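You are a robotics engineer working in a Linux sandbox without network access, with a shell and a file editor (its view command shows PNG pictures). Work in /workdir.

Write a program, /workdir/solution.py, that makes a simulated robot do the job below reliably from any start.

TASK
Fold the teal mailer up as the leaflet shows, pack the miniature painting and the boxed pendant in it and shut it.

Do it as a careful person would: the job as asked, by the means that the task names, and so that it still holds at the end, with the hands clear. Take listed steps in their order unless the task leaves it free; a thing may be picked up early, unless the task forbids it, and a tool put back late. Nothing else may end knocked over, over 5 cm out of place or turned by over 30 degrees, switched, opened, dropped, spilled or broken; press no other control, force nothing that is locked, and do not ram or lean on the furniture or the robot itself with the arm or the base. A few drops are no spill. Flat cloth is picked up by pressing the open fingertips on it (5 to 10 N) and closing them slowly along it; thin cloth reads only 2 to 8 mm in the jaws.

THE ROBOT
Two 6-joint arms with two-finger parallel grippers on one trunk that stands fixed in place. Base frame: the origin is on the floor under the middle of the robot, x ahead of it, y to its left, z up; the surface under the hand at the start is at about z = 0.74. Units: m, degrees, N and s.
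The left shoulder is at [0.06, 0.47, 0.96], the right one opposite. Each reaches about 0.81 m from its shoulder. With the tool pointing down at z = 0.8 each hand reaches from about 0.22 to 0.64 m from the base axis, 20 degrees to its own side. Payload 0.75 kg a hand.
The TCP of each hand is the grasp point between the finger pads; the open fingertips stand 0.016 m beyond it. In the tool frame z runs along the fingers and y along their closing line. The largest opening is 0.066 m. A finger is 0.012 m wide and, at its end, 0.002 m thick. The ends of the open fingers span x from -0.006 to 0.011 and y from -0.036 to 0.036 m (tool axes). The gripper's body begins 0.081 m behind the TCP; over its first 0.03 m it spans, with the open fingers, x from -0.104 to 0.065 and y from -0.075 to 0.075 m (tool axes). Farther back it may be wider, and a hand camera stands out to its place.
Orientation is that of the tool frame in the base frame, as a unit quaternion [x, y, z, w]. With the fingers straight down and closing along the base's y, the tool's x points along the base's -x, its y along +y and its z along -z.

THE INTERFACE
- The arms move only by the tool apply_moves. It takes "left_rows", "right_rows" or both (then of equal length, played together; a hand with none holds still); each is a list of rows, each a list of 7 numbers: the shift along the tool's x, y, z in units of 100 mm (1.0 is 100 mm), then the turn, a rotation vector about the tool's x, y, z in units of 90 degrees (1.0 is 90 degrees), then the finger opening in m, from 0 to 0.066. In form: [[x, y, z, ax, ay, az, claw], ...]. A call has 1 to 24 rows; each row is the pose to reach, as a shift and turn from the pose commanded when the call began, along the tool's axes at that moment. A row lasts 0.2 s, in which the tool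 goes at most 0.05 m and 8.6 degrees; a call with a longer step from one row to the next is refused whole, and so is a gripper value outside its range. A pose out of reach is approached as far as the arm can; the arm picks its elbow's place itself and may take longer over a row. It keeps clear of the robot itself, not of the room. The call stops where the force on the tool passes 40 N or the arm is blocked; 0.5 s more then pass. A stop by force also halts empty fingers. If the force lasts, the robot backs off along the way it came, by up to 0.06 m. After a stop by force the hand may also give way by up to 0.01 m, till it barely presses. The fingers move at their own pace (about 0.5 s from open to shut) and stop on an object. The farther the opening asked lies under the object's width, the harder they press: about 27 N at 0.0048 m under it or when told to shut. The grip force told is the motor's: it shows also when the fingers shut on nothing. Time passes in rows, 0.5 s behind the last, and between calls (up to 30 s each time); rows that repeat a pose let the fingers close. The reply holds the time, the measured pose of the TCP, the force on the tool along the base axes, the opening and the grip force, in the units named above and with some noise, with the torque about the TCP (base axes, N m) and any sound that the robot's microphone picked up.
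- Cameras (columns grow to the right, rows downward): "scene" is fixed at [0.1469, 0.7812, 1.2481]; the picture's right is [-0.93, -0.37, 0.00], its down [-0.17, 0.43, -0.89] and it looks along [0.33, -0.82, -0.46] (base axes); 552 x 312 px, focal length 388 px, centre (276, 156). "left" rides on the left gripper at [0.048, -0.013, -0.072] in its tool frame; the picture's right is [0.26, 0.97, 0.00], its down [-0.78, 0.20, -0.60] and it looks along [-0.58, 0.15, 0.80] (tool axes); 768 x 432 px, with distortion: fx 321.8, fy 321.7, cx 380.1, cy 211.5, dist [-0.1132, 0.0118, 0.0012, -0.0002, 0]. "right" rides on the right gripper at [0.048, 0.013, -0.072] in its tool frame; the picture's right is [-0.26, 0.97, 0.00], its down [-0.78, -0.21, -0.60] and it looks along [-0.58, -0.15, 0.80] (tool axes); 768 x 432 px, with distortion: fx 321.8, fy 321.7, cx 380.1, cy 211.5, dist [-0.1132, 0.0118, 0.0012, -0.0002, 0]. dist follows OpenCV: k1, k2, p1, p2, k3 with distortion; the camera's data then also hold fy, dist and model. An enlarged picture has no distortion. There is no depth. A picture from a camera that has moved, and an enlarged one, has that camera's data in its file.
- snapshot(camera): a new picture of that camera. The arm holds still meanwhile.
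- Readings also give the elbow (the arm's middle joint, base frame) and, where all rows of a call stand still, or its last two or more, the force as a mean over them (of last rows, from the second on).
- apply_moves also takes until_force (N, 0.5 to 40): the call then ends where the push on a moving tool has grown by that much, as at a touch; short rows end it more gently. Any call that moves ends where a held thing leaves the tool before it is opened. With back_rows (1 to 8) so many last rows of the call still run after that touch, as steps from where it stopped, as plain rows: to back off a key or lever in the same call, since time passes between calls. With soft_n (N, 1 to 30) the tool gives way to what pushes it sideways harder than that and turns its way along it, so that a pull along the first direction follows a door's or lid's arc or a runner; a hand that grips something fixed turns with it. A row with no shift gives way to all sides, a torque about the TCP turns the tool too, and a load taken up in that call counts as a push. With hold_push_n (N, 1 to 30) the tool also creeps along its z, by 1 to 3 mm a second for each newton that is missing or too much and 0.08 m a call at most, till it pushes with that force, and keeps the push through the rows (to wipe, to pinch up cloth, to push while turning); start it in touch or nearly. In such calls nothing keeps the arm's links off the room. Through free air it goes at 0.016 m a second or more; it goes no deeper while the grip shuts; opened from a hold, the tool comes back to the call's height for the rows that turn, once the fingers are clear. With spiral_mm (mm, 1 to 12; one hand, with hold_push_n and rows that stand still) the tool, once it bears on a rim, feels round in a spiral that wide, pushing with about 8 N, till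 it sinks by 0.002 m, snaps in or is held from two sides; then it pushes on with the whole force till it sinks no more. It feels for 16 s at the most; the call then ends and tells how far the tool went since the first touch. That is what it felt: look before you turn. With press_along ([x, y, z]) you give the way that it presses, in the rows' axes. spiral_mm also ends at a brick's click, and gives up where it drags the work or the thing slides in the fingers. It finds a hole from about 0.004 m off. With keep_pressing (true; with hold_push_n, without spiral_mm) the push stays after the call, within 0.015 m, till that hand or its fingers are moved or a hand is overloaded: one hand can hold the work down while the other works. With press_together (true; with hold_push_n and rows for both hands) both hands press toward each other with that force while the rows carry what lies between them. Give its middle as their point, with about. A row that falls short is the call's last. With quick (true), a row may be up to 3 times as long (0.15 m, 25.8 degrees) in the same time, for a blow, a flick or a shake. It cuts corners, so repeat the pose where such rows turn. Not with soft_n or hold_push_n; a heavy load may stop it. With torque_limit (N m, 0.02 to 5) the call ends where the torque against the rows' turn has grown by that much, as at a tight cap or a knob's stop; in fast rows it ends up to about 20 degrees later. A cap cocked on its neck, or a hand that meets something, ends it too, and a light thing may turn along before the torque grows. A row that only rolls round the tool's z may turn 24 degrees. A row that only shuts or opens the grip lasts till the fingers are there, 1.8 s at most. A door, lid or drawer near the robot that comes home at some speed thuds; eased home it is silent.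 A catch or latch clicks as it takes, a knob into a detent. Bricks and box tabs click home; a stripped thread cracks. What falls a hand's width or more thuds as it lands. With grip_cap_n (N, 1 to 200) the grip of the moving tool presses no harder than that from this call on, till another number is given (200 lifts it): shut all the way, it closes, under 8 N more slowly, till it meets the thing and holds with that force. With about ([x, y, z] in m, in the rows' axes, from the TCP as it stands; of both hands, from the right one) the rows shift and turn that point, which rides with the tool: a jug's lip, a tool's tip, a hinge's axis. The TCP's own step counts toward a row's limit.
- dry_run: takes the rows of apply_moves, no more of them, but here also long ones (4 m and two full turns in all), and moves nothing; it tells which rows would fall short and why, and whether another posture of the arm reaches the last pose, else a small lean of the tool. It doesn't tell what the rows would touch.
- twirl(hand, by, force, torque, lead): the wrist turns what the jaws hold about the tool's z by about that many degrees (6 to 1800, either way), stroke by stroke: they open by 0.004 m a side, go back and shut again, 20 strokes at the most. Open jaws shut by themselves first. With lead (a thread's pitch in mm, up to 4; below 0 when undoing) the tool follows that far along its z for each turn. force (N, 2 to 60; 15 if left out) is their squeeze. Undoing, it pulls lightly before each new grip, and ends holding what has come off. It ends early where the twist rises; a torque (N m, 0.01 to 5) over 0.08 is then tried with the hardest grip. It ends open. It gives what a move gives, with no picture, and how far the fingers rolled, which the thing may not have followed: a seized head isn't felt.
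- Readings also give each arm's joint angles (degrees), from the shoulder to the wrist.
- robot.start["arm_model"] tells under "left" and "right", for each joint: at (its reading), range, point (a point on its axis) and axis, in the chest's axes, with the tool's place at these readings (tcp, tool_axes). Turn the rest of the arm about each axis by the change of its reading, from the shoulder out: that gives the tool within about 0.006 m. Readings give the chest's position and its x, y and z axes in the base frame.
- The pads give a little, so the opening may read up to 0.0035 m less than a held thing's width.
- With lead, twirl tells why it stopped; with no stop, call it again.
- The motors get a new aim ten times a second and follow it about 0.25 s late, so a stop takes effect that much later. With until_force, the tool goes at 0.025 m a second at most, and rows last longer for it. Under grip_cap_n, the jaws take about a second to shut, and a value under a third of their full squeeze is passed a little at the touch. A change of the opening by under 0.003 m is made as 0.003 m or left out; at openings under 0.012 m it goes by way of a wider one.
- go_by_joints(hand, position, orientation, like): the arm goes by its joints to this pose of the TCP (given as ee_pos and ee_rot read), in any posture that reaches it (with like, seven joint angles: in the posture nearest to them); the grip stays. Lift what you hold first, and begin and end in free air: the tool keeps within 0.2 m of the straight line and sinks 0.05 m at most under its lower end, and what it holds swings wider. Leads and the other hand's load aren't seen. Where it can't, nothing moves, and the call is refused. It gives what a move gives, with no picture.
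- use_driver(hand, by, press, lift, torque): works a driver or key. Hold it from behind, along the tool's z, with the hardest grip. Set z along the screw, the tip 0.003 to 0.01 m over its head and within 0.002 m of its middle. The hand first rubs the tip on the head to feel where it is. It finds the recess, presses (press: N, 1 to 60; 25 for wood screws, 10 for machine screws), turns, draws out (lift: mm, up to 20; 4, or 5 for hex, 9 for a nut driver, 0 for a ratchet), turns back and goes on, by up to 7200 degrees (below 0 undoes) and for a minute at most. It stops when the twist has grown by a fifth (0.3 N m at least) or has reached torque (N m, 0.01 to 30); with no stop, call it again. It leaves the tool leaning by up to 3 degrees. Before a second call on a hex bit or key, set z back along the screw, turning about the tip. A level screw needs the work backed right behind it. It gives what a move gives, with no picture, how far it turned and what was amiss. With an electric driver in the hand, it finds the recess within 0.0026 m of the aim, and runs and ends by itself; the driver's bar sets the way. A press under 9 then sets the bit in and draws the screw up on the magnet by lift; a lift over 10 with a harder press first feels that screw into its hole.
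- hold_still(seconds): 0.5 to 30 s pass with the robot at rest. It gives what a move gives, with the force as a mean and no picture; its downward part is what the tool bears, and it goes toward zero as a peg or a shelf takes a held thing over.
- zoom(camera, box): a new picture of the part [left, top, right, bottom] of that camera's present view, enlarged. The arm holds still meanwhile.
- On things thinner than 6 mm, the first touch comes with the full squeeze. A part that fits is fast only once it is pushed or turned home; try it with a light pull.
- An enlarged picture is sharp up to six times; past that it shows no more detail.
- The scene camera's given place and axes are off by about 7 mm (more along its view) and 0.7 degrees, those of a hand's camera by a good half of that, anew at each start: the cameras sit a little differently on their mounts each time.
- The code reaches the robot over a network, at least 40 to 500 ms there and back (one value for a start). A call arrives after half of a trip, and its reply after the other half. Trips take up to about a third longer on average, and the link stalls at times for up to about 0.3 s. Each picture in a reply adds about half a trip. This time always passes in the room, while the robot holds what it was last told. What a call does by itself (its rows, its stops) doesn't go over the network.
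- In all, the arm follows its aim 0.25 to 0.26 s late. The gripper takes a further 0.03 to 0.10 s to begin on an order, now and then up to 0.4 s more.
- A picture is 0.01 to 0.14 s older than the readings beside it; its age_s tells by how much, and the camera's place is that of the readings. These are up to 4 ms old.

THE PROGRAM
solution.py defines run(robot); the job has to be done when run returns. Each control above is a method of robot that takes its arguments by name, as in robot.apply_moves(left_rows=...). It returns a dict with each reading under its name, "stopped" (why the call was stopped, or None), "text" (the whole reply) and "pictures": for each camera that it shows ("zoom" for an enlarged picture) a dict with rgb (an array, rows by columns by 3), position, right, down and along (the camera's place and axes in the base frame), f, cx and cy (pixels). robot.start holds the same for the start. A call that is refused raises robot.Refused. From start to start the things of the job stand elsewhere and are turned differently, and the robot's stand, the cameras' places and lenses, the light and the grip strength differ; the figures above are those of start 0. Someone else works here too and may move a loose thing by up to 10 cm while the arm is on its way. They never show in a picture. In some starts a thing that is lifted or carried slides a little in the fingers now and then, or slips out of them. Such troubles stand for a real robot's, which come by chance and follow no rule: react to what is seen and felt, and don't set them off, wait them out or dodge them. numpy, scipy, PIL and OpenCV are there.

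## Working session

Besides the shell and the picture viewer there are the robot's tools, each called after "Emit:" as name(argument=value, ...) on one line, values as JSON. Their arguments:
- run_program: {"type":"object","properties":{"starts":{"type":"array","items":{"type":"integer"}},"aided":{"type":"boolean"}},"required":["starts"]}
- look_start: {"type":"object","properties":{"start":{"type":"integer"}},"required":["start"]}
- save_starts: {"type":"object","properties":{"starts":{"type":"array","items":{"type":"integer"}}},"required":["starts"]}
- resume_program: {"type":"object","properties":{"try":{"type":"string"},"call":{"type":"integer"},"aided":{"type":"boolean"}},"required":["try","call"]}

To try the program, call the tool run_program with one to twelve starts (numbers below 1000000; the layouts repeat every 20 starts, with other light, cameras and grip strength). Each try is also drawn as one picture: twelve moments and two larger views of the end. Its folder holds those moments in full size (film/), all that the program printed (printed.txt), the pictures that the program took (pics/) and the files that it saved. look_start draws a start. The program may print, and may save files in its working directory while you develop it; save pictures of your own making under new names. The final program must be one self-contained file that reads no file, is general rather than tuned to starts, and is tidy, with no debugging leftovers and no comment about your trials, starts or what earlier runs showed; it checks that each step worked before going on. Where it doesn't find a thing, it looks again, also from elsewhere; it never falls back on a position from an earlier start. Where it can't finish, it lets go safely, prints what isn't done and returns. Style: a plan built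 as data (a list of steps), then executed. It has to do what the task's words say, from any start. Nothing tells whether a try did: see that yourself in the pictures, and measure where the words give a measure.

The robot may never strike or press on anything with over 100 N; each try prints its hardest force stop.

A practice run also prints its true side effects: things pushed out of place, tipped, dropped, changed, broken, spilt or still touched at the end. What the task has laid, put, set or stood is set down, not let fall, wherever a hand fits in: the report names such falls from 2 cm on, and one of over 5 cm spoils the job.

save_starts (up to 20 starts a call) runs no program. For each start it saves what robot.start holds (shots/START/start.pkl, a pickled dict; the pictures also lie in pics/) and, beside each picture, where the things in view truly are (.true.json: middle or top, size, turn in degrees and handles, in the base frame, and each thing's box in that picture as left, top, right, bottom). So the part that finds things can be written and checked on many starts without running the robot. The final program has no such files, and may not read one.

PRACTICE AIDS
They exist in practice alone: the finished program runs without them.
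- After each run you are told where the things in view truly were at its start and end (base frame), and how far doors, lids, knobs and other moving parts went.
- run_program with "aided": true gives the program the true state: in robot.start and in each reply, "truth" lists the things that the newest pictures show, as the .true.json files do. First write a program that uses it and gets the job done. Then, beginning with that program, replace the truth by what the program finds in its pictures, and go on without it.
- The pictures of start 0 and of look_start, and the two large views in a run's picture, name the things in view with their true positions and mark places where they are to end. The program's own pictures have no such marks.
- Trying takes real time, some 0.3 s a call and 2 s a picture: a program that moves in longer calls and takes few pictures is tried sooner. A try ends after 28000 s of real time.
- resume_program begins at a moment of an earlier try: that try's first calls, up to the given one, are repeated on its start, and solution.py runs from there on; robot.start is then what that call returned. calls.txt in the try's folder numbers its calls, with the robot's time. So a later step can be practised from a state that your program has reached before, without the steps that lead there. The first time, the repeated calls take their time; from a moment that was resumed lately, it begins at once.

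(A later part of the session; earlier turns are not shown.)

```bash
cd /workdir; sed -n 1,460p dev/job.py
```

```text
X, Y, Z = np.eye(3)
FRONT_HINGE, BACK_HINGE = ((0, -51.4, 1.5), -X), ((0, 51.6, 1.5), X)
SIDE_HINGE, INNER_HINGE = ((88.3, 0, 1.5), -Y), ((149, 0, 1.5), -Y)
DRAG_SPOTS = [(118, 0), (118, 35), (118, -35), (103, 76), (103, -76), (55, 150)]
# Where the wrists (of the hand that lifts the lid, and of the other) and the lowest parts of the hands get to
# while the front and back wall are raised.
LEAD_WRISTS = [(154, 187, 216), (89, 118, 178), (170, -70, 290)]
OTHER_WRISTS = [(-13, -13, 215), (-32, -60, 250), (-100, -15, 240)]
LOW_PARTS = [(-7, -160), (-62, -160)]
STAND = 0.186
LID_ANGLES = [(lid, flap) for lid, flap in product(range(-5, 95, 3), range(24, 113, 8))
              if lid < 66 or 165 < lid + flap < 184]
SIDE_ANGLES = [(outer, *rolled) for outer in range(0, 91, 10)
               for rolled in ((8, 8), (20, 30), (45, 45), (30, 80), (60, 60), (70, 80), (89, 89))]


def swung(hinge, point, deg):
    origin, axis = hinge
    return origin + turn(axis, deg) @ (np.array(point, float) - origin)


def posed(points, poses):
    """These points (mm, mailer frame) at each pose (x, y, yaw) of the mailer."""
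    c, s = np.cos(poses[..., 2:]), np.sin(poses[..., 2:])
    x, y, z = np.divide([(*p, 0)[:3] for p in points], 1000).T
    return np.stack([poses[..., :1] + c * x - s * y, poses[..., 1:2] + s * x + c * y, TABLE + z + 0 * c], -1)


def up(deg):
    """Along a flap that is tipped this far from upright toward the front."""
    return np.array([0, -sin(deg), cos(deg)])


def squared(R, item):
    """By how many degrees these tool axes have to turn to close across the item."""
    turned = np.degrees(item.state[2] - np.arctan2(R[1, 1], R[0, 1]))
    return (turned + item.symmetry / 2) % item.symmetry - item.symmetry / 2


def wrist_allows(hand, item, R):
    """Whether the wrist can roll far enough to grip the item from these tool axes."""
    roll = hand.joints(item.centre + 0.11 * Z, yawed(squared(R, item)) @ R)[5]
    return -165 < hand.side * np.degrees(roll) < 0


def side_hinges(hand):
    return [f'{hand.name} {part}' for part in ('outer wall', 'wall top', 'inner wall')]


class Job(Bench):
    """The steps of the job, and the tests that tell whether each is done."""

    def __init__(self, robot):
        super().__init__(robot)
        self.outline = np.unique(self.mailer.rims[::6, 1:3] * 1000, axis=0)
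        self.surveyed, self.lid_sank, self.lead = False, False, 1
        self.places, self.slots, self.clicks_before = {}, {}, {}
        self.dragged = set()    # walls that other folds may have pulled outward
        self.vantages = cycle([SIDE_LOOKOUT, *LOOKOUTS])

    # Getting ready

    def survey(self):
        """Find the blank, calibrate the arms on it, then find the contents and map the table."""
        hands = list(self.hands.values())
        for trim in (self.scene_trim, *(hand.trim for hand in hands)):
            trim[:] = 0
        for hand in hands:
            hand.restart(hand.command)
        picture = self.take(self.robot.snapshot(camera='scene'))['pictures']['scene']
        self.overview = View(picture, self.tints['scene'], self.scene_trim)
        first = [self.overview, *map(self.hand_view, hands)]
        if not self.find_blank(first):
            self.withdraw(*hands, lookout=next(self.vantages), target=np.array([0.38, 0, TABLE]))
            raise Trouble('the flat mailer cannot be found')
        shift = np.clip(0.6 * (self.mailer.centre - [0.35, 0, TABLE]), [0, -0.05, 0], [0.04, 0.05, 0])
        views = []
        for tip, camera, toward, by in SURVEY_POSES:
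            self.fly(*[(hand, beside(hand, *tip) + shift, leaning(hand.side * camera + 180, hand.side * toward, by), OPEN)
                       for hand in hands])
            views += map(self.hand_view, hands)
        views.append(self.scene_view(self.mailer, 0.04))
        if not self.calibrate(views):
            raise Trouble('the pictures of the mailer do not agree')
        for hand in hands:
            hand.restart(hand.command)
        for view in first:
            view.settle(0)
        self.withdraw(*hands)
        for item in self.items.values():
            if not self.read_item(item, first + views[:2], 0.096, ALL_OVER):
                self.find(item)
        self.map_table(first + views)
        self.choose_places()
        self.surveyed = True

    def choose_places(self):
        """Where the mailer is to lie for its front and back wall, for its sides and for its lid: clear and within reach."""
        home = np.array([max(0.364, self.edge + 0.06), 0, -np.pi / 2])
        poses = home + np.mgrid[-0.05:0.021:0.005, -0.1:0.101:0.01, -0.5:0.51:0.05].reshape(3, -1).T
        scores = {}
        for lead in (1, -1):
            reach = [np.linalg.norm(posed(np.multiply(wrists, [lead, 1, 1]), poses) - shoulder(side), axis=2).max(1)
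                     for side, wrists in ((lead, LEAD_WRISTS), (-lead, OTHER_WRISTS))]
            p, R = forward(-lead, self.hands[-lead].joints(np.array([0.27, 0, TABLE + 0.02]), leaning(90 * lead, 0, 0)))
            misread = (p - 0.095 * R[:, 2])[0] - 0.27
            margins = [0.585 - np.maximum(*reach), self.room_at(posed(self.outline, poses)).min(1) - 0.008,
                       posed(np.multiply(LOW_PARTS, [lead, 1]), poses)[..., 0].min(1) + misread - STAND - 0.003,
                       poses[:, 0] - self.edge - 0.05]
            scores[lead] = np.min(margins, 0).clip(None, 0.006) - 0.02 * np.linalg.norm((poses - home) * [1, 1, 0.2], axis=1)
        self.lead = max(scores, key=lambda lead: scores[lead].max())
        self.places = {'flat': poses[scores[self.lead].argmax()], 'home': home,
                       'near': np.array([max(0.356, self.edge + 0.062), *home[1:]])}
        for item, slot in zip(sorted(self.items.values(), key=lambda item: item.state[1]), (35, -35)):
            self.slots[item] = slot

    def route(self, place):
        """Poses on the mailer's way there, bowed toward the robot as far as other things call for."""
        start, t = self.mailer.state[:3], np.linspace(0, 1, 23)[:, None]
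        way = self.places[place] - start
        routes = np.array([start + way * t - np.sin(np.pi * t) * [bow, 0, 0]
                           for bow in np.arange(0, min(0.061, 0.001 + 0.5 * np.linalg.norm(way * [1, 1, 0.2])), 0.01)])
        room = self.room_at(posed(self.outline, routes)).min(2)[:, 1:-1].clip(0, 0.024)
        return routes[(room.sum(1) * (place == 'flat')).round(3).argmax()]

    def clearance(self, points, item):
        """How far the item, at these places, keeps from where the mailer and the fingers still have to go."""
        walls_up = self.mailer['back wall'] > 45
        poses = self.route('home') if walls_up else np.r_[self.route('flat'), [self.places['home']]]
        swept = posed([p for p in self.outline if p[1] < 110 or not walls_up], poses).reshape(-1, 3)
        fingers = posed([(x, y) for x in (-262, -230, 230, 262) for y in (-30, 0)], self.places['home'])
        return np.linalg.norm(points[:, None, :2] - np.r_[swept, fingers][:, :2], axis=2).min(1) - item.radius

    def is_handy(self, item):
        x, y = item.state[:2]
        return 0.35 < x < 0.48 and 0.22 < abs(y) < 0.5 and abs(squared(leaning(0, 0, 0), item)) < 25

    def lies_ready(self, name):
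        item = self.items[name]
        self.look()
        self.find(item)
        return self.is_handy(item) and self.clearance(item.centre[None], item)[0] > 0.006

    def parking_place(self, hand, item):
        spots = np.mgrid[0.36:0.46:0.01, 0.26:0.48:0.01, TABLE:1].reshape(3, -1).T * [1, -hand.side, 1]
        others = [other.centre for other in self.items.values() if other is not item]
        margins = [self.clearance(spots, item) - 0.012, self.room_at(spots) - item.radius, spots[:, 0] - self.edge - 0.055,
                   *(np.linalg.norm(spots - other, axis=1) - 0.11 for other in others)]
        score = np.min(margins, 0).clip(None, 0.008) - 0.02 * np.linalg.norm(spots - [0.38, 0, TABLE], axis=1)
        return spots[score.argmax()]

    def move_aside(self, name):
        item = self.items[name]
        hand = self.hands[-1 if item.state[1] > 0 else 1]
        place = self.parking_place(hand, item)
        R = leaning(180, 0, np.interp(item.state[0], [0.24, 0.31, 0.48, 0.56], [25, 0, 0, -25]))
        self.pick(hand, item, R)
        self.go(hand, (hand.aim() + 0.012 * Z,), speed=0.006)
        self.fly((hand, place + 0.018 * Z, R))
        self.set_down(hand, place)
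        self.go(hand, (place + 0.08 * Z,), speed=0.02)
        self.withdraw(hand)

    def pick(self, hand, item, R):
        """Grip the item with the tool leant as in R, and turned as little from R as will do."""
        def grip():
            return yawed(squared(R, item)) @ R

        hand.finger = 0
        clear_of_lid = hand.box.along(0, -0.035, 0) * (item.floor > TABLE)
        self.fly((hand, item.centre + 0.11 * Z + clear_of_lid, grip(), OPEN))
        for height, leeway in ((0.045, 0.035), (0.03, 0.008)):
            before = item.centre
            views = [self.hand_view(hand), self.scene_view(item, 0.1)]
            if not (self.read_item(item, views, 0.12) or self.read_item(item, views[:1], 0.03)):
                raise Trouble(f'the {item.name} is not under the hand')
            if np.linalg.norm(item.centre - before) > leeway:
                raise Trouble(f'the {item.name} has been moved')
            self.fly((hand, item.centre + height * Z, grip()))
        self.go(hand, (item.centre + 0.006 * Z,), speed=0.008)
        hand.squeeze = 0.02
        self.go(hand, (None, None, item.width), rest=3)
        if not -0.007 < hand.opening - item.width < 0.003:
            raise Trouble(f'the {item.name} is not in the fingers')
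        hand.load, item.floor = item, TABLE

    def set_down(self, hand, place):
        self.go(hand, (place + 0.005 * Z,), speed=0.004, rest=1)
        item, hand.load, hand.squeeze = hand.load, None, 0.0
        item.state[:3] = *place[:2], np.arctan2(*hand.goal[1][1::-1, 1])
        self.go(hand, *[(None, None, item.width + more) for more in (-0.003, -0.003, 0.0005, 0.0005, 0.004)], rest=1)

    def lies_at(self, place, leeway=0.008):
        self.look()
        off = self.mailer.state[:3] - self.places[place]
        return max(np.hypot(*off[:2]), 0.145 * abs(off[2])) < leeway

    def drag(self, place):
        """Slide the mailer along under a fingertip of each hand."""
        self.release()
        route, walls_up = self.route(place), self.mailer['front wall'] > 3
        if max(self.mailer['left outer wall'], self.mailer['right outer wall']) > 15:
            return self.tow(route)
        route = route[abs(route[:, 2] - route[0, 2]) < 0.62]
        spots = [(side * x, y) for x, y in DRAG_SPOTS[:1 if walls_up else None] for side in HAND_OF]
        tracks = posed(spots, route).transpose(1, 0, 2) + 0.003 * Z
        margin = {side: np.minimum(tracks[..., 0] - 0.27,
                                   0.57 - np.linalg.norm(tracks + [0, -0.09 * side, 0.2] - shoulder(side), axis=2)).min(1)
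                  for side in HAND_OF}
        apart = (tracks[:, None, :, 1] - tracks[None, :, :, 1]).min(2)
        score = np.minimum(np.minimum.outer(margin[-1], margin[1]), apart - 0.14).clip(None, 0.01) + 0.01 * apart
        paths = {}
        for hand, k in zip(self.hands.values(), np.unravel_index(score.argmax(), score.shape)):
            way = unit(np.gradient(tracks[k], axis=0))
            paths[hand] = [(p, yawed(np.degrees(pose[2]) + 90 if walls_up else 0) @ leaning(180, -90 * hand.side, 25), 0.0,
                            5.3 * d - 12 * Z) for p, d, pose in zip(tracks[k], way, route)]
            hand.finger = 0
        for height in (0.06, 0.012):
            self.fly(*[(hand, stops[0][0] + height * Z, *stops[0][1:3]) for hand, stops in paths.items()])
        if self.has_shifted():
            raise Trouble('the mailer has been moved')
        self.play({hand: hand.path([stops[0][:1], (None, None, None, -12 * Z)], 0.005, rest=1)
                   for hand, stops in paths.items()})
        self.play({hand: hand.path(stops[:1], 1) for hand, stops in paths.items()})
        self.play(paths)
        self.mailer.state[:3] = route[-1]
        for _ in range(2):
            self.play({hand: hand.path([(None, None, None, hand.push + np.clip(0.7 * hand.missing_push(), -4, 4) * [1, 1, 0])])
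                       for hand in paths})
        self.play({hand: hand.path([(None, None, None, -12 * Z), (None,), (hand.aim() + 0.07 * Z,)]) for hand in paths})
        self.withdraw(*paths)

    def tow(self, route):
        """Pinch the front wall and draw the mailer along by it."""
        hand, slope = self.hands[-1 if self.mailer.point('base', 0, -51)[1] > 0 else 1], self.mailer['front wall']
        box, hand.finger = hand.box, 0

        def stop(height, gap=0.003):
            return box.at(swung(FRONT_HINGE, (25, -51.4 - 42 - height, 1.5), slope)), box.tool(270, 90 - slope, 10, -1), gap

        self.fly((hand, box.at(130, -60, 130), *stop(0, 0.03)[1:]))
        self.fly((hand, *stop(45, 0.03)))
        if self.has_shifted():
            raise Trouble('the mailer has been moved')
        self.go(hand, stop(0, 0.03), speed=0.012)
        hand.squeeze = 0.004
        self.go(hand, stop(0), rest=3)
        stops = []
        for pose in route[::2]:
            self.mailer.state[:3] = pose
            stops.append(stop(7))
        self.go(hand, *stops, stop(2), speed=0.008, rest=1)
        hand.squeeze = 0.0
        self.go(hand, stop(2, 0.03), rest=1)
        self.go(hand, stop(45, 0.03), (box.at(130, -60, 130),), speed=0.02)
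        self.withdraw(hand)

    def has_shifted(self):
        """Look again, and tell whether the mailer lies elsewhere than was thought."""
        before = self.mailer.state[:3].copy()
        self.look()
        return np.linalg.norm((self.mailer.state[:3] - before) * [1, 1, 0.12]) > 0.007

    # Holding and pushing

    def worker(self, side, hold):
        """The hand on this side, once the other one pins the mailer."""
        hand, (lean, gap, push, way) = self.hands[-side], HOLDS[hold]

        def is_within(mm):
            self.look()
            return np.linalg.norm(hand.box.local(hand.tip())[:2] - way[3][:2]) < mm

        if (self.holder, self.holding) != (hand, hold) or not is_within(12 if push else 4):
            self.release()
            self.look()
            box, hand.finger = hand.box, 0
            self.fly((hand, box.at(way[0]), box.lean(*lean), gap))
            self.fly((hand, box.at(way[1])))
            if self.has_shifted():
                self.fly((hand, box.at(way[1]), box.lean(*lean)))
            self.fly((hand, box.at(way[2])))
            self.go(hand, (box.at(way[3]),), speed=0.005)
            self.go(hand, (None, None, None, -push * Z), rest=1)
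            self.holder, self.holding = hand, hold
        if not is_within(12):
            raise Trouble('the holding finger is not on its spot')
        return self.hands[side]

    def braced(self, hand, *stops, speed):
        """Go through the stops while the holding hand leans against the push."""
        paths, holder = {hand: hand.path(stops, speed)}, self.holder
        if holder:
            back = holder.box.along(Y)
            share = 0.5 * np.outer(back, back) if self.holding == 'behind' else np.diag([0.7, 0.7, 0])
            paths[holder] = [(holder.aim(), holder.goal[1], holder.gap, holder.push * Z - share @ push)
                             for *_, push in paths[hand]]
        self.play(paths)

    def track(self, hand, stops, speed, most, leeway=0.016):
        """Go through the stops, adding what force was missing at the one before."""
        extra = np.zeros(3)
        for p, R, gap, push in stops:
            self.braced(hand, (p, R, gap, push + extra), speed=speed)
            extra = np.clip(extra + 0.65 * hand.missing_push(), -most, most)
            if np.linalg.norm(hand.tip() - hand.aim()) > leeway:
                raise Trouble(f'the {hand.name} hand is held up')

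    def catch(self, hand, edge, outward, R, push):
        """Set an open finger down beside a flap's edge and press it against the edge."""
        box, out, edge = hand.box, 7 * heading(outward), np.array([*edge, 0.0])
        hand.lead_with(R, box.along(out))
        self.fly((hand, box.at(edge + out + 40 * Z), R, OPEN))
        self.fly((hand, box.at(edge + out + 6 * Z)))
        self.go(hand, (box.at(edge + out - Z), None, None, -3 * Z), speed=0.003)
        edge[2] = min(box.local(hand.tip())[2] - 0.8, 2)
        self.braced(hand, (box.at(edge), None, None, box.along(push) * min(1, 5 / np.linalg.norm(push)) - 3 * Z),
                    (None, None, None, box.along(push) - 4 * Z), speed=0.03)

    def is_bent(self, name, least):
        self.look()
        return self.mailer[name] >= least

    def is_lifted(self, name, x, y, least):
        self.look()
        return self.mailer.point(name, x, y)[2] >= TABLE + least / 1000

    # The front and back wall

    def crease_front_wall(self):
        """Push against the flat wall's edge till it buckles up and keeps a little of the bend."""
        hand = self.worker(-self.lead, 'front')
        box, edge, way = hand.box, (32, -110.3, -1), heading(100)
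        self.fly((hand, box.at(120, -80, 110), box.tool(270, 4, 0, -1), OPEN))
        self.doubt(['front wall'], 7, range(0, 31, 3))
        self.catch(hand, edge[:2], 270, box.tool(270, 4, 0, -1), 13 * way)
        for angle, force in ((8, 13), (16, 13), (22, 12.7), (28, 11.8)):
            self.braced(hand, (box.at(swung(FRONT_HINGE, edge, angle)), None, None, box.along(way) * force), speed=0.004)
        self.braced(hand, (box.at(swung(FRONT_HINGE, edge, 20)),), (box.at(32, -120, 12),), speed=0.005)
        self.go(hand, (box.at(32, -120, 50),))
        self.withdraw(hand)

    def fold_front_wall(self):
        """Bend the wall far past upright, so that it springs back to about upright."""
        hand = self.worker(-self.lead, 'front')
        box, start = hand.box, min(self.mailer['front wall'], 55)
        overlap = min(swung(FRONT_HINGE, (32, -110.3, 0), start)[2] - 3, 7)

        def stop(angle):
            point = (swung(FRONT_HINGE, (32, -110.3, 0), angle) - overlap * Z if angle < 90 else
                     swung(FRONT_HINGE, (32, overlap - 108.4, 0), angle))
            force = 2 if angle == start else np.interp(angle, [45, 60, 90, 150], [6, 5, 4.5, 2])
            return (box.at(point), box.tool(270, np.interp(angle, [60, 90], [4, 0]), np.interp(angle, [45, 100], [0, 20]), -1),
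                    np.interp(angle, [80, 110], [OPEN, 0.03]), box.along(force * Y))

        p, R, *_ = stop(start)
        hand.lead_with(R, box.along(-Y))
        self.fly((hand, box.at(120, -80, 110), R, OPEN))
        self.fly((hand, p + box.along(0, -0.009, 0.04)))
        self.fly((hand, p + box.along(0, -0.009, 0.006)))
        self.go(hand, (p + box.along(0, -0.008, 0),), speed=0.005)
        self.doubt(['front wall'], 83, range(0, 106, 3))
        self.loose |= {'left front ear', 'right front ear'}
        for angle in np.arange(start, 58, 10):
            self.braced(hand, stop(angle), speed=0.005)
        self.track(hand, map(stop, (*range(65, 140, 10), 141, 144)), 0.006, 10)
        self.dwell(9)
        self.braced(hand, *[stop(angle)[:3] for angle in (130, 110, 90, 75)], speed=0.01)
        self.go(hand, (hand.aim() + box.along(0, -0.01, 0.05),))
        self.withdraw(hand)

    def behind_lid(self, box, angle, force=0, overlap=15):
        """The stop at which a finger behind the lid wing's edge holds back wall and lid at this angle."""
        point = (swung(BACK_HINGE, (97, 196.8, 0), angle) - overlap * Z if angle < 90 else
                 swung(BACK_HINGE, (97, 196.8 - overlap, 0), angle))
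        R = box.tool(np.interp(angle, [10, 70], [70, 90]), np.interp(angle, [0, 25, 50, 90, 100, 135], [6, 10, 10, 0, 0, 12]),
                     np.interp(angle, [20, 90], [-12, -25]), 1)
        return (box.at(point), R, np.interp(angle, [105, 130], [OPEN, 0.03]),
                box.along(heading(np.interp(angle, [20, 70], [248, 262]))) * force)

    def reach_behind_lid(self, hand, angle):
        box = hand.box
        p, R, *_ = self.behind_lid(box, angle)
        hand.lead_with(R, box.along(Y))
        self.fly((hand, box.at(200, 60, 130), R, OPEN))
        self.fly((hand, p + box.along(0.05, 0, 0.02)))
        self.fly((hand, p))

    def crease_back_wall(self):
        """Push against the lid wing's edge till back wall and lid keep a little off the table."""
        hand = self.worker(self.lead, 'middle')
        box, edge, way = hand.box, (95, 197.5, -1), heading(248)

        def stop(angle, force):
            sag = min(2.8, 2.1 * (angle / 22) ** 2)     # the lid bows at its hinge
            return box.at(swung(BACK_HINGE, edge, angle) - sag * Y), None, None, box.along(way) * force

        self.fly((hand, box.at(170, 120, 110), box.tool(70, 6, -12, 1), OPEN))
        self.doubt(['back wall'], 3, range(0, 25, 3))
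        self.loose.add('lid')
        self.catch(hand, edge[:2], 70, box.tool(70, 6, -12, 1), 8 * way)
        for angle, force in ((8, 8), (16, 7.5), (22, 6.6), (28, 6)):
            self.braced(hand, stop(angle, force), speed=0.006)
        for angle, force in ((32, 5.5), (16, 3.5)):
            self.dwell(2)
            self.braced(hand, stop(angle, force), speed=0.006)
        self.braced(hand, (box.at(100, 208, 28),), speed=0.008)
        self.go(hand, (box.at(130, 205, 70),))
        self.withdraw(hand)

    def lift_back_wall(self):
        hand = self.worker(self.lead, 'middle')
        box, overlap = hand.box, np.clip(1000 * (self.mailer.point('lid', 0, 196.8)[2] - TABLE), 2, 15)
        self.fly((hand, box.at(170, 120, 110), box.tool(70, 6, -12, 1), OPEN))
        self.doubt(['back wall'], 30, range(0, 61, 3))
        self.catch(hand, (97, 196.8), 70, box.tool(70, 6, -12, 1), 4 * heading(248))
        for angle in range(15, 80, 10):
            self.braced(hand, self.behind_lid(box, angle, np.interp(angle, [30, 45, 75], [5, 3, 1.5]),
                                              np.interp(angle, [45, 65], [overlap, 15])), speed=0.008)
        self.braced(hand, *[self.behind_lid(box, angle) for angle in (60, 45, 30)], speed=0.015)
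        self.go(hand, (hand.aim() + box.along(0.06, 0, 0.03),))
        self.withdraw(hand)

    def fold_back_wall(self):
        hand = self.worker(self.lead, 'wall')
        box, start = hand.box, min(self.mailer['back wall'], 70)
        self.reach_behind_lid(hand, start - 6)
        self.doubt(['back wall'], 81, range(0, 106, 3))
        self.loose |= {'left back ear', 'right back ear'}
        for angle in (*np.arange(start + 12, 132, 14), 138, 144, 150):
            self.braced(hand, self.behind_lid(box, angle, np.interp(angle, [45, 60, 120, 145], [1, 1.3, 1, 0.5])), speed=0.012)
        self.dwell(12)
        self.braced(hand, *[self.behind_lid(box, angle) for angle in (130, 115, 100, 88, 78)], speed=0.015)
        self.go(hand, (hand.aim() + box.along(0.06, 0, 0.03),))
        self.withdraw(hand)

    def is_upright(self, wall, side):
        """Whether the wall stands well enough for this side to be rolled over its ear."""
        return self.is_rolled(side) or self.is_bent(wall, 79.5) and wall not in self.dragged

    def straighten_front_wall(self, side):
        hand = self.worker(side, 'inside')
        box = hand.box
        self.fly((hand, box.at(190, -30, 90), box.lean(-20, 44, -79), 0.0))
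        self.fly((hand, box.at(135, -85, 50)))
        self.fly((hand, box.at(76, -82, 28)))
        self.doubt(['front wall'], 84, range(60, 97, 3))
        self.go(hand, (box.at(76, -59, 28), None, None, box.along(2 * Y)), speed=0.006, rest=1)
        self.dragged.discard('front wall')
        self.go(hand, (box.at(76, -80, 28),), (box.at(150, -85, 60),), speed=0.015)
        self.withdraw(hand)

    def straighten_back_wall(self, side):
        hand = self.worker(side, 'inside')
        box = hand.box
        self.reach_behind_lid(hand, 62)
        self.doubt(['back wall'], 82, range(60, 97, 3))
        self.go(hand, self.behind_lid(box, 78, 0.3), self.behind_lid(box, 92, 0.5), speed=0.012, rest=1)
```

```bash
cd /workdir; sed -n 461,901p dev/job.py
```

```text
        self.dragged.discard('back wall')
        self.go(hand, self.behind_lid(box, 75), (self.behind_lid(box, 75)[0] + box.along(0.06, 0, 0.03),), speed=0.02)
        self.withdraw(hand)

    def lid_pose(self):
        """Where the lid's hinge is, and how far the lid tips toward the front."""
        wall = self.mailer['back wall']
        return np.array([0, 51.6 + 58.8 * cos(wall), 1.5 + 58.8 * sin(wall)]), wall + self.mailer['lid'] - 90

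    def lid_is_clear(self):
        """Whether a side that is being raised will pass the lid's wing."""
        self.look()
        return self.hands[1].box.local(self.mailer.point('lid', 0, 165))[1] > 52

    def straighten_lid(self, side):
        hand = self.worker(side, 'inside')
        box, (hinge, start) = hand.box, self.lid_pose()

        def stop(angle, force=0):
            return box.at(hinge + 78 * up(angle) + 4 * up(angle + 90) + 84 * X), None, None, box.along(Y) * force

        self.fly((hand, box.at(170, -20, 150), box.lean(-70, 33, -90), 0.0))
        self.fly((hand, stop(start + 12)[0]))
        self.doubt(['lid'], 3, range(-15, 22, 3))
        self.go(hand, stop(0, 1.5), stop(-12, 2), stop(-24, 2), speed=0.008)
        self.dwell(3)
        self.go(hand, stop(start + 12), (box.at(170, -20, 150),), speed=0.015)
        self.withdraw(hand)

    # The ears and the sides

    def fold_ear(self, side, end):
        """Sweep the ear round far past square, so that it springs back to about square."""
        hand = self.worker(side, 'inside')
        box, name, wall, front = hand.box, f'{hand.name} {end} ear', f'{end} wall', end == 'front'
        sign, slope = -1 if front else 1, self.mailer[wall]
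        first, last = np.array([(-16, 44, -79), (3, 43, -160)] if front else [(25, 47, -11), (-25, 49, -117)], float)
        upward, inward = np.array([0, sign * cos(slope), sin(slope)]), np.array([0, -sign * sin(slope), cos(slope)])

        def stop(angle, off=0, force=0):
            out = sin(angle) * X - cos(angle) * inward
            off += np.interp(angle, [0, 40, 80, 152], [8, 5, 4, 6] if front else [6, 4, 4, 6])
            point = [85, 51.5 * sign, 1.5] + 15 * upward + 37 * (cos(angle) * X + sin(angle) * inward) + off * out
            return box.at(point), box.lean(*(first + (last - first) * np.clip(angle / 152, 0, 1))), 0.0, -box.along(out) * force

        p, R, *_ = stop(-12, 6) if front else stop(-10, 3)
        self.fly((hand, box.at(200, 0, 110), R, 0.0))
        self.fly((hand, p + box.along(0.045, -0.007 if front else 0.002, 0.035)))
        self.fly((hand, p))
        self.doubt([wall], slope - 8, slope + np.arange(-21, 7, 3))
        self.doubt([name], 92, range(-15, 121, 3))
        self.dragged.add(wall)
        self.go(hand, stop(0, 0, 1), *[stop(angle, 0, 2) for angle in range(15, 80, 15)], speed=0.008)
        self.go(hand, *[stop(angle, 0, 1.8) for angle in (90, 105, 120, 135, 150, 154)], speed=0.008)
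        self.dwell(6)
        self.go(hand, *[stop(angle, 2) for angle in (130, 110, 90)], stop(80, 5), (box.at(150, 10 * sign, 70),), speed=0.015)
        self.watch_side(hand)

    def crease_side(self, side):
        """Push against the side's edge till its inner wall keeps off the table."""
        hand = self.worker(side, 'inside')
        box, edge, way = hand.box, (211, -26, -1), heading(182)
        self.fly((hand, box.at(215, -20, 100), box.tool(0, 7, -6, -1), OPEN))
        self.doubt(side_hinges(hand)[1:], 8, np.arange(0, 25, 1.5))
        self.catch(hand, edge[:2], 0, box.tool(0, 7, -6, -1), 9 * way)
        for angle in (10, 20, 30, 39, 48):
            push = box.along(way) * np.interp(angle, [25, 48], [9, 5])
            self.braced(hand, (box.at(swung(INNER_HINGE, edge, angle)), None, None, push), speed=0.005)
        self.braced(hand, (box.at(swung(INNER_HINGE, edge, 30)), None, None, box.along(way)), (box.at(222, -26, 25),),
                    (box.at(235, -26, 60),), speed=0.01)
        self.watch_side(hand)

    def roll_side(self, side):
        """Raise the outer wall, roll the inner wall over the ears and pinch it home."""
        hand = self.hands[side]
        box, (outer, top, inner) = hand.box, side_hinges(hand)
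        rolled, half_rolled = self.is_rolled(side), self.mailer[top] + self.mailer[inner] > 52
        self.clicks_before.setdefault(side, self.clicks)

        def tool(lean):
            return box.tool(0, lean, np.interp(lean, [0, 1, 6, 30], [-23, -25, -25, -3]), -1)

        def stop(angle, radius, lean, force, gap=None):
            out, over = np.array([cos(angle), 0, sin(angle)]), np.clip(angle - 30, angle / 3, 90)
            hinge = swung(((88.3, 0, 60.4), -Y), (88.3, -4 - 3 * (angle > 120), 67.4), over)
            point = hinge + radius * np.cross(out, Y) + 2.5 * out
            return box.at(point), tool(lean), gap or min(OPEN, (90.5 - point[0]) / cos(lean) / 1000), -box.along(out) * force

        if not rolled:
            self.worker(side, 'inside')
        self.doubt([outer, top, inner], (90, 89, 89), SIDE_ANGLES)
        self.springy = {(outer, top, inner): SIDE_ANGLES}
        self.dragged |= {'front wall', 'back wall'}
        if rolled:
            self.release()
            self.fly((hand, box.at(85, -25, 90), tool(0), 0.04))
            self.go(hand, (box.at(85, -8, 45),), (box.at(85, -4, 14),), speed=0.015)
        else:
            if not half_rolled:
                self.scoop_side(hand)
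                radius = 6      # the tip has to press close to the hinge, or the wrong crease gives
                for force in (2.5, 1.5, 1.5):
                    self.braced(hand, stop(32, radius, 36, force, 0.022), speed=0.004)
                    short = 1000 * (stop(32, 7.4, 36, 0)[0] - hand.tip()) @ box.along(-sin(32), 0, cos(32))
                    if abs(short) < 1.4:
                        break
                    radius += np.clip(short, -2, 3)
                for angle, farther, lean, force in ((45, 1, 34, 8), (65, 3, 29, 10)):
                    self.braced(hand, stop(angle, radius + farther, lean, force, 0.022), speed=0.004)
                # Easing the inward push lets the ears spring back before the inner wall comes down beside them.
                self.braced(hand, (hand.tip(), None, None, box.along(0.5, 0, -8)), speed=0.004)
                first = [(90, 9, 24, 9), (105, 12, 21, 8)]
            else:
                hand.lead_with(tool(35), box.along(X))
                self.fly((hand, box.at(190, -4, 70), tool(35), OPEN))
                self.go(hand, (box.at(150, -4, 30),), (box.at(120, -4, 34),),
                        (box.at(91, -4, 36), None, None, box.along(-2 * X)), speed=0.008)
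                hand.finger, first = -hand.finger, [(90, 4, 22, 8), (100, 5, 20, 18), (110, 9, 19, 12)]
            for row in (*first, (118, 17, 18, 6), (133, 30, 12, 3.5)):
                self.braced(hand, stop(*row), speed=0.006)
            self.release()
            for row in ((145, 42, 6, 2), (152, 50, 1, 1)):
                self.go(hand, stop(*row), speed=0.006)
        self.seat_side(hand, tool(0))
        if self.is_rolled(side):
            self.press_side(hand)

    def scoop_side(self, hand):
        """Get a finger under the side's raised edge and swing the side up."""
        box = hand.box
        hand.lead_with(box.tool(0, 0, -5, -1), box.along(-X))
        self.fly((hand, box.at(240, -4, 60), box.tool(0, 36, -5, -1), 0.0))
        self.fly((hand, box.at(230, -4, 16)))
        self.fly((hand, box.at(224, -4, 6)))
        self.braced(hand, (box.at(207, -4, 6), None, None, box.along(-X)), speed=0.005)
        for angle, radius, lean in ((10, 116, 38), (20, 113, 42), (40, 110, 45), (60, 104, 45), (75, 92, 42), (88, 80, 38)):
            self.braced(hand, (box.at(swung(SIDE_HINGE, (88.3 + radius, -4, -1), angle)), box.tool(0, lean, -5, -1),
                               0.022 * (angle > 70), box.along(-2, 0, 0.6)), speed=0.01)

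    def seat_side(self, hand, R):
        """Pinch the double wall shut and slide the grip down, which draws the tab into its slot."""
        box, clicks = hand.box, self.clicks
        hand.lead_with(R, box.along(X))
        for height in (11, 10, 9, 9, 9, 9):
            self.go(hand, (box.at(90, -4, height), R, 0.0), rest=3)
            if hand.opening < 0.012:
                break
            self.go(hand, (None, None, hand.opening + 0.004), rest=1)
        else:
            raise Trouble(f'the {hand.name} inner wall is jammed')
        for grip, push in ((9, 10), (12, 17)):
            if self.clicks == clicks:
                lower = np.maximum(hand.tip() - 0.006 * Z, [-1, -1, TABLE + 0.008])
                self.go(hand, (lower, None, None, -push * Z), speed=0.002, rest=3, grip_cap_n=grip)
        self.go(hand, (None,))
        hand.finger, hand.gap, hand.goal = 0, 0.009, (hand.pose()[0], R)
        self.go(hand, (None, None, 0.02), (None, None, OPEN), rest=3, grip_cap_n=200)
        self.go(hand, (box.at(92, -6, 45),), (box.at(98, -15, 110),), speed=0.012)
        self.watch_side(hand)

    def press_side(self, hand):
        """Press on top of the double wall, to seat its tab fully."""
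        box = hand.box
        self.fly((hand, box.at(110, -30, 100), box.tool(90, -22, 0, -1), 0.0))
        self.fly((hand, box.at(83, -5, 76)))
        self.go(hand, (box.at(83, -4, 64),), speed=0.004)
        self.go(hand, (None, None, None, -16 * Z), rest=2)
        self.go(hand, (None,), (box.at(86, -20, 85),), (box.at(120, -40, 110),))
        self.withdraw(hand)

    def is_rolled(self, side):
        self.look()
        outer, top, inner = side_hinges(self.hands[side])
        return self.mailer[outer] > (66 if self.has_clicked(side) else 74) and self.mailer[top] + self.mailer[inner] > 116

    def has_clicked(self, side):
        return self.clicks > self.clicks_before.get(side, np.inf)

    def is_locked(self, side):
        """Whether the side stands rolled and its tab was heard to click."""
        if not (self.is_rolled(side) and self.has_clicked(side)):
            return False
        fixed = [*side_hinges(self.hands[side]), *(f'{HAND_OF[side]} {end} ear' for end in ('front', 'back'))]
        self.mailer.bend(fixed, [90, 92, 87, 89, 89])
        self.loose -= set(fixed)
        self.dragged, self.doubts, self.springy = set(), {}, {}
        return True

    # The contents and the lid

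    def fold_wing(self, side):
        """Sweep the wing round with one finger, then pinch it against the lid, so that it stays square."""
        hand = self.worker(side, 'box')
        box, name = hand.box, f'{hand.name} lid wing'
        lid, R = box.local(self.mailer.point('lid', 0, 162))[1] - 1.5, box.tool(90, 0, -72, 1)

        def stop(angle):
            out = np.array([sin(angle), cos(angle), 0])
            give = np.interp(angle, [0, 15, 20, 60, 90, 120], [4, -4.5, -4.5, -0.8, 0, 2])
            point = np.array([77.2 + 44 * cos(angle), lid + give - 44 * sin(angle), 112]) + 1.5 * out
            gap = min(OPEN, (lid + np.interp(angle, [90, 120], [25, 4]) - point[1]) / 1000)
            return box.at(point), R, gap, -3 * box.along(out * [1, angle < 90, 1])

        angles = [angle for angle in (0, 15, 35, 55, 75, 95, 115, 135) if angle > min(self.mailer[name], 80) - 25]
        first = box.at(119, lid + 14, 112) if angles[0] == 0 else stop(angles[0])[0]
        hand.lead_with(R, box.along(-Y))
        self.fly((hand, first + box.along(0.05, 0, 0.013), R, OPEN))
        self.fly((hand, first))
        self.doubt([name], 94, range(0, 121, 3))
        for angle in angles:
            self.braced(hand, stop(angle), speed=0.008)
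        self.go(hand, (box.at(24, lid - 21.3, 112), None, 0.0233), speed=0.008)
        self.go(hand, (box.at(26, lid - 6, 112), None, 0.007), speed=0.005, rest=6)
        self.go(hand, (box.at(26, lid - 26, 112), None, 0.04), (box.at(28, lid - 40, 112), None, OPEN), speed=0.006)
        self.go(hand, (box.at(58, lid - 57, 112),), speed=0.006)
        self.go(hand, (box.at(140, lid - 57, 125),))
        self.withdraw(hand)

    def is_packed(self, name):
        """Whether the item lies in the mailer and leaves room for what is still to come."""
        item = self.items[name]
        self.release()
        self.look()
        if item.floor == TABLE:
            self.find(item)
        return item.floor > TABLE and (abs(self.hands[1].box.local(item.centre)[0] - self.slots[item]) < 12
                                       or all(other.floor > TABLE for other in self.items.values()))

    def pack(self, name):
        """Set the item down in its place in the mailer; one that lies awkwardly is laid handy first."""
        item, box = self.items[name], self.hands[1].box
        hand, x, outside = self.hands[1 if box.local(item.centre)[0] > 0 else -1], self.slots[item], item.floor == TABLE
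        if outside and not (self.is_handy(item) and wrist_allows(hand, item, box.lean(*REACHING_IN))):
            return self.move_aside(name)
        self.pick(hand, item, box.lean(*REACHING_IN))
        self.go(hand, (hand.aim() + 0.07 * Z,), speed=0.015)
        if outside:
            self.fly((hand, box.at(130 * hand.side, -60, 95), box.lean(*REACHING_IN)))
            self.look()
        self.fly((hand, box.at(x, -30, 93), box.tool(0, -8 * np.sign(x), -REACHING_IN[1], 1)))    # leaning off the side wall
        self.fly((hand, box.at(x, -6, 79)))
        self.go(hand, (box.at(x, -4, 50),), (box.at(x, 2, 23),), speed=0.012)
        self.set_down(hand, box.at(x, 2, 6.5))
        self.go(hand, (box.at(x, -1, 35),), (box.at(x, -25, 95),), speed=0.02)
        self.peek(hand, item)

    def lid_worker(self):
        """The hand nearer the lid, once the other one backs the mailer; and the lid's pose."""
        return self.worker(-1 if self.mailer.point('lid', 0, 110)[1] > 0.025 else 1, 'behind'), *self.lid_pose()

    def bend_tuck_flap(self):
        """Pinch the flap and turn it about its crease."""
        hand, hinge, lid = self.lid_worker()
        box, start = hand.box, max(0, self.mailer['tuck flap'])

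        def stop(angle, radius=22, gap=0.003, down=0):
            tilt = lid + min(5, angle / 3)
            R = box.axes @ turn(X, angle + tilt) @ box.axes.T @ box.tool(90, 0, -22, -1)
            return box.at(hinge + 99.5 * up(tilt) + radius * up(angle + tilt) + (0.4 * radius - 3.8) * X), R, gap, -down * Z

        self.fly((hand, box.at(150, 20, 240), stop(start)[1], 0.03))
        self.fly((hand, *stop(start, 70, 0.03)[:3]))
        self.fly((hand, *stop(start, 22, 0.03)[:3]))
        self.doubt(['lid'], self.mailer['lid'], range(-9, 16, 3))
        self.doubt(['tuck flap'], 47, range(0, 91, 3))
        hand.squeeze = 0.004
        self.go(hand, stop(start), rest=3)
        self.go(hand, stop(start, down=5.5))
        for last in (30, 60, 87):
            if last > start:
                self.go(hand, *[stop(angle, down=5.5) for angle in (last - 20, last - 10, last) if angle > start])
        self.dwell(3)
        self.go(hand, *[stop(angle, down=3) for angle in (77, 67, 57)], stop(47))
        hand.squeeze = 0.0
        self.go(hand, stop(47, 22, 0.02), rest=1)
        self.go(hand, stop(47, 75, 0.02))
        self.go(hand, (hand.aim() + box.along(0.1, 0, 0.02),))
        self.withdraw(hand)

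    def shut_lid(self):
        """Wedge lid and tuck flap between the open fingers, lower the flap in behind the front wall, press the lid home."""
        hand, hinge, start = self.lid_worker()
        box, hinge, tuck = hand.box, hinge + 2 * X, self.mailer['tuck flap']

        def wedge(lid, flap, radius=41, slack=0, share=1):
            arm, lean = radius * up(lid + flap) + 1.5 * up(lid + flap - 90), np.interp(lid, [5, 16, 54, 60], [0, 6, 25, 27])
            gap = (1.5 - arm @ up(lid - 90)) / cos(lid - lean) + slack
            push = -5 * up(lid + flap - 90) - 2.8 * up(lid - 90) * (slack < 10)
            return (box.at(hinge + 99.5 * up(lid) + arm), box.tool(90, -lean, -15, -1), min(OPEN, gap / 1000),
                    share * box.along(push))

        def on_top(lid, lean, force):
            return (box.at(hinge + 61 * up(lid) + 1.5 * up(lid - 90)), box.tool(90, -lean, -15, -1), OPEN,
                    -box.along(up(lid - 90)) * force)

        tucked_in = start > 62 and start + tuck > 164
        p, R, *_ = on_top(min(start, 85), 6, 0) if tucked_in else wedge(start, tuck)
        hand.lead_with(R, box.along(Y if tucked_in else -Y))
        above = max(0.028, box.at(hinge + 99.5 * up(start))[2] + 0.018 - p[2], 0.05 * tucked_in)
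        self.fly((hand, p + box.along(0.13, 0, above), R, OPEN))
        self.fly((hand, p + box.along(0.01, 0, above)))
        self.fly((hand, p + 0.008 * Z))
        self.doubt(['lid', 'tuck flap'], (91, 88), LID_ANGLES)
        if not tucked_in:
            bending = [(min(start + more, max(start - more, 46)), flap, *rest) for more, flap, *rest in
                       ((2, 60, 42, 30, 0.3), (3, 80, 42, 15, 0.8), (5, 98, 41, 4), (8, 109, 40)) if flap > tuck]
            lowering = [row for row in ((16, 109, 38), (25, 110, 36), (35, 111, 36), (44, 113, 36), (50, 115, 36),
                                        (56, 115, 35), (61, 115, 34), (66, 115, 31)) if row[0] > min(start + 8, 46)]
            self.track(hand, [wedge(*row) for row in bending + lowering], 0.007, 4, 0.012)
            if hand.tip()[2] - hand.aim()[2] > 0.008:
                self.go(hand, wedge(50, 115, 36), wedge(35, 100, 42, 10, 0), wedge(30, 70, 50, 30, 0), speed=0.007)
                raise Trouble('the tuck flap is caught on the front wall')
            self.track(hand, [wedge(72, 108, 23, 3, 0.8)], 0.005, 4)
            hand.finger *= -1
        self.track(hand, [on_top(78, 6, 4), on_top(85, 4, 5), on_top(90, 2, 6)], 0.005, 4)
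        self.go(hand, on_top(91, 2, 10))
        self.dwell(8)
        self.lid_sank = hand.tip()[2] - hand.aim()[2] < 0.005
        self.go(hand, (None,), (hand.aim() + 0.08 * Z,), speed=0.01)
        self.withdraw(hand)
        self.release()

    def is_shut(self):
        self.look()
        return self.lid_sank and self.mailer['back wall'] + self.mailer['lid'] > 172

    # Running the plan

    def relax(self, hand):
        """Bring the command back to where the hand has got to."""
        hand.finger, hand.gap = 0, hand.load.width if hand.load else max(hand.opening, 0)
        hand.goal, hand.push = forward(hand.side, hand.command, hand.trim), np.zeros(3)
        self.go(hand, (hand.tip(), hand.pose()[1]), speed=0.015, spin=4)

    def let_go(self, hand):
        item = hand.load
        if item:
            place = self.parking_place(hand, item)
            self.go(hand, (np.r_[hand.aim()[:2], TABLE + 0.09],), speed=0.015)
            self.fly((hand, place + 0.09 * Z))
            self.go(hand, (place + 0.02 * Z,), speed=0.015)
            self.set_down(hand, place)
        elif hand is not self.holder and hand.gap > 0.0015:
            hand.squeeze = 0.0
            self.go(hand, (None, None, min(OPEN, hand.gap + 0.03)), rest=2, grip_cap_n=200)

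    def back_off(self, hand):
        back = hand.aim() - 0.07 * hand.goal[1][:, 2]
        back[0] = max(back[0], min(hand.aim()[0], 0.3))
        self.go(hand, (back,), (np.maximum(back, [0.28, -1, TABLE + 0.1]),), speed=0.012)

    def recover(self):
        """Let go of everything, setting down what is carried, and take the hands to their lookouts."""
        for hand in sorted(set(self.hands.values()) - self.watching, key=lambda hand: hand is self.holder):
            for move in (self.relax, self.let_go, self.back_off):
                with suppress(Trouble):
                    move(hand)
            if hand.load:
                raise Trouble(f'the {hand.load.name} cannot be set down')
            self.withdraw(hand)
        self.holder = None

    def carry_out(self, step):
        """Work at a step till its test is met; tell whether it is."""
        cramped = False
        for attempt in range(step.tries + 1):
            try:
                if set(self.hands.values()) - self.watching - {self.holder} and self.surveyed:
                    self.recover()
                if step.test[0](self, *step.test[1:]):
                    return True
                if attempt == step.tries:
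                    break
                if step.place and not self.lies_at(step.place, 0.01 if cramped or attempt > 1 else 0.022):
                    self.drag(step.place)
                for helpful in step.first:
                    self.carry_out(helpful)
                step.action[0](self, *step.action[1:])
            except (Trouble, self.robot.Refused) as trouble:
                print(f'{step.text}: {trouble}')
                if isinstance(trouble, Cramped) and step.place:
                    place, cramped = self.places[step.place], True
                    place[0] = max(place[0], min(self.mailer.state[0] + 0.012, 0.385))
        return False


# A step's action is repeated till its test is met. Before each try the mailer is drawn to its place, and the steps
# listed as first are seen to.
Step = namedtuple('Step', 'text action test place tries needed first', defaults=(None, 5, True, ()))
CONTENTS = ('miniature painting', 'boxed pendant')


def make_plan():
    def fold(text, action, hinge, least, place=None, **more):
        return Step(text, action, (Job.is_bent, hinge, least), place, **more)

    def draw(text, place, tries):
        return Step(text, (Job.drag, place), (Job.lies_at, place), tries=tries, needed=False)

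    clear_away = [Step(f'move the {name} out of the way', (Job.move_aside, name), (Job.lies_ready, name)) for name in CONTENTS]
    plan = [Step('find the things', (Job.survey,), (lambda job: job.surveyed,)),
            *clear_away,
            draw('lay the mailer straight', 'flat', 7),
            fold('crease the front wall', (Job.crease_front_wall,), 'front wall', 3.5, 'flat'),
            fold('fold the front wall up', (Job.fold_front_wall,), 'front wall', 72, 'flat'),
            fold('firm up the front wall', (Job.fold_front_wall,), 'front wall', 81, 'flat', tries=2, needed=False),
            Step('crease the back wall', (Job.crease_back_wall,), (Job.is_lifted, 'lid', 0, 197, 3), 'flat', needed=False),
            fold('lift the back wall', (Job.lift_back_wall,), 'back wall', 18, 'flat'),
            fold('fold the back wall up', (Job.fold_back_wall,), 'back wall', 68, 'flat'),
            draw('draw the mailer to the middle', 'home', 3),
            fold('firm up the back wall', (Job.fold_back_wall,), 'back wall', 80, 'home', tries=2, needed=False)]
    plan += [fold(f'fold the {HAND_OF[side]} {end} ear in', (Job.fold_ear, side, end),
                  f'{HAND_OF[side]} {end} ear', 76, 'home')
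             for side in (1, -1) for end in ('back', 'front')]
    plan += clear_away
    for side, word in HAND_OF.items():
        upright = [Step(f'set the {wall} upright', (action, side), (Job.is_upright, wall, side), tries=2)
                   for wall, action in (('front wall', Job.straighten_front_wall), ('back wall', Job.straighten_back_wall))]
        upright.append(Step('set the lid upright', (Job.straighten_lid, side), (Job.lid_is_clear,), tries=2 * (side > 0)))
        plan += [Step(f'crease the {word} side', (Job.crease_side, side),
                      (Job.is_lifted, f'{word} inner wall', side * 211, 0, 10), 'home'),
                 Step(f'roll the {word} side in', (Job.roll_side, side), (Job.is_locked, side), 'home', 6, first=upright)]
    plan.append(draw('bring the lid within reach', 'near', 3))
    plan += [fold(f'fold the {HAND_OF[side]} lid wing', (Job.fold_wing, side), f'{HAND_OF[side]} lid wing', 84)
             for side in (1, -1)]
    plan += [Step(f'pack the {name}', (Job.pack, name), (Job.is_packed, name), tries=7) for name in CONTENTS]
    return plan + [fold('bend the tuck flap', (Job.bend_tuck_flap,), 'tuck flap', 35),
                   Step('shut the lid', (Job.shut_lid,), (Job.is_shut,))]


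def run(robot):
    job, plan = Job(robot), make_plan()
    for number, step in enumerate(plan):
        if not job.carry_out(step) and step.needed:
            try:
                job.recover()
            except (Trouble, robot.Refused) as trouble:
                print(f'The hands could not be drawn clear: {trouble}')
            print('Not done:', '; '.join(later.text for later in plan[number:] if later.needed))
            return
    print('The mailer is folded, packed and shut.')
```

```bash
cd /workdir; cp solution.py tmp/final_083.py; mkdir -p tmp/dev_083; cp dev/{core,see,bench,job,dbg}.py tmp/dev_083/
```

```text
(no output)
```

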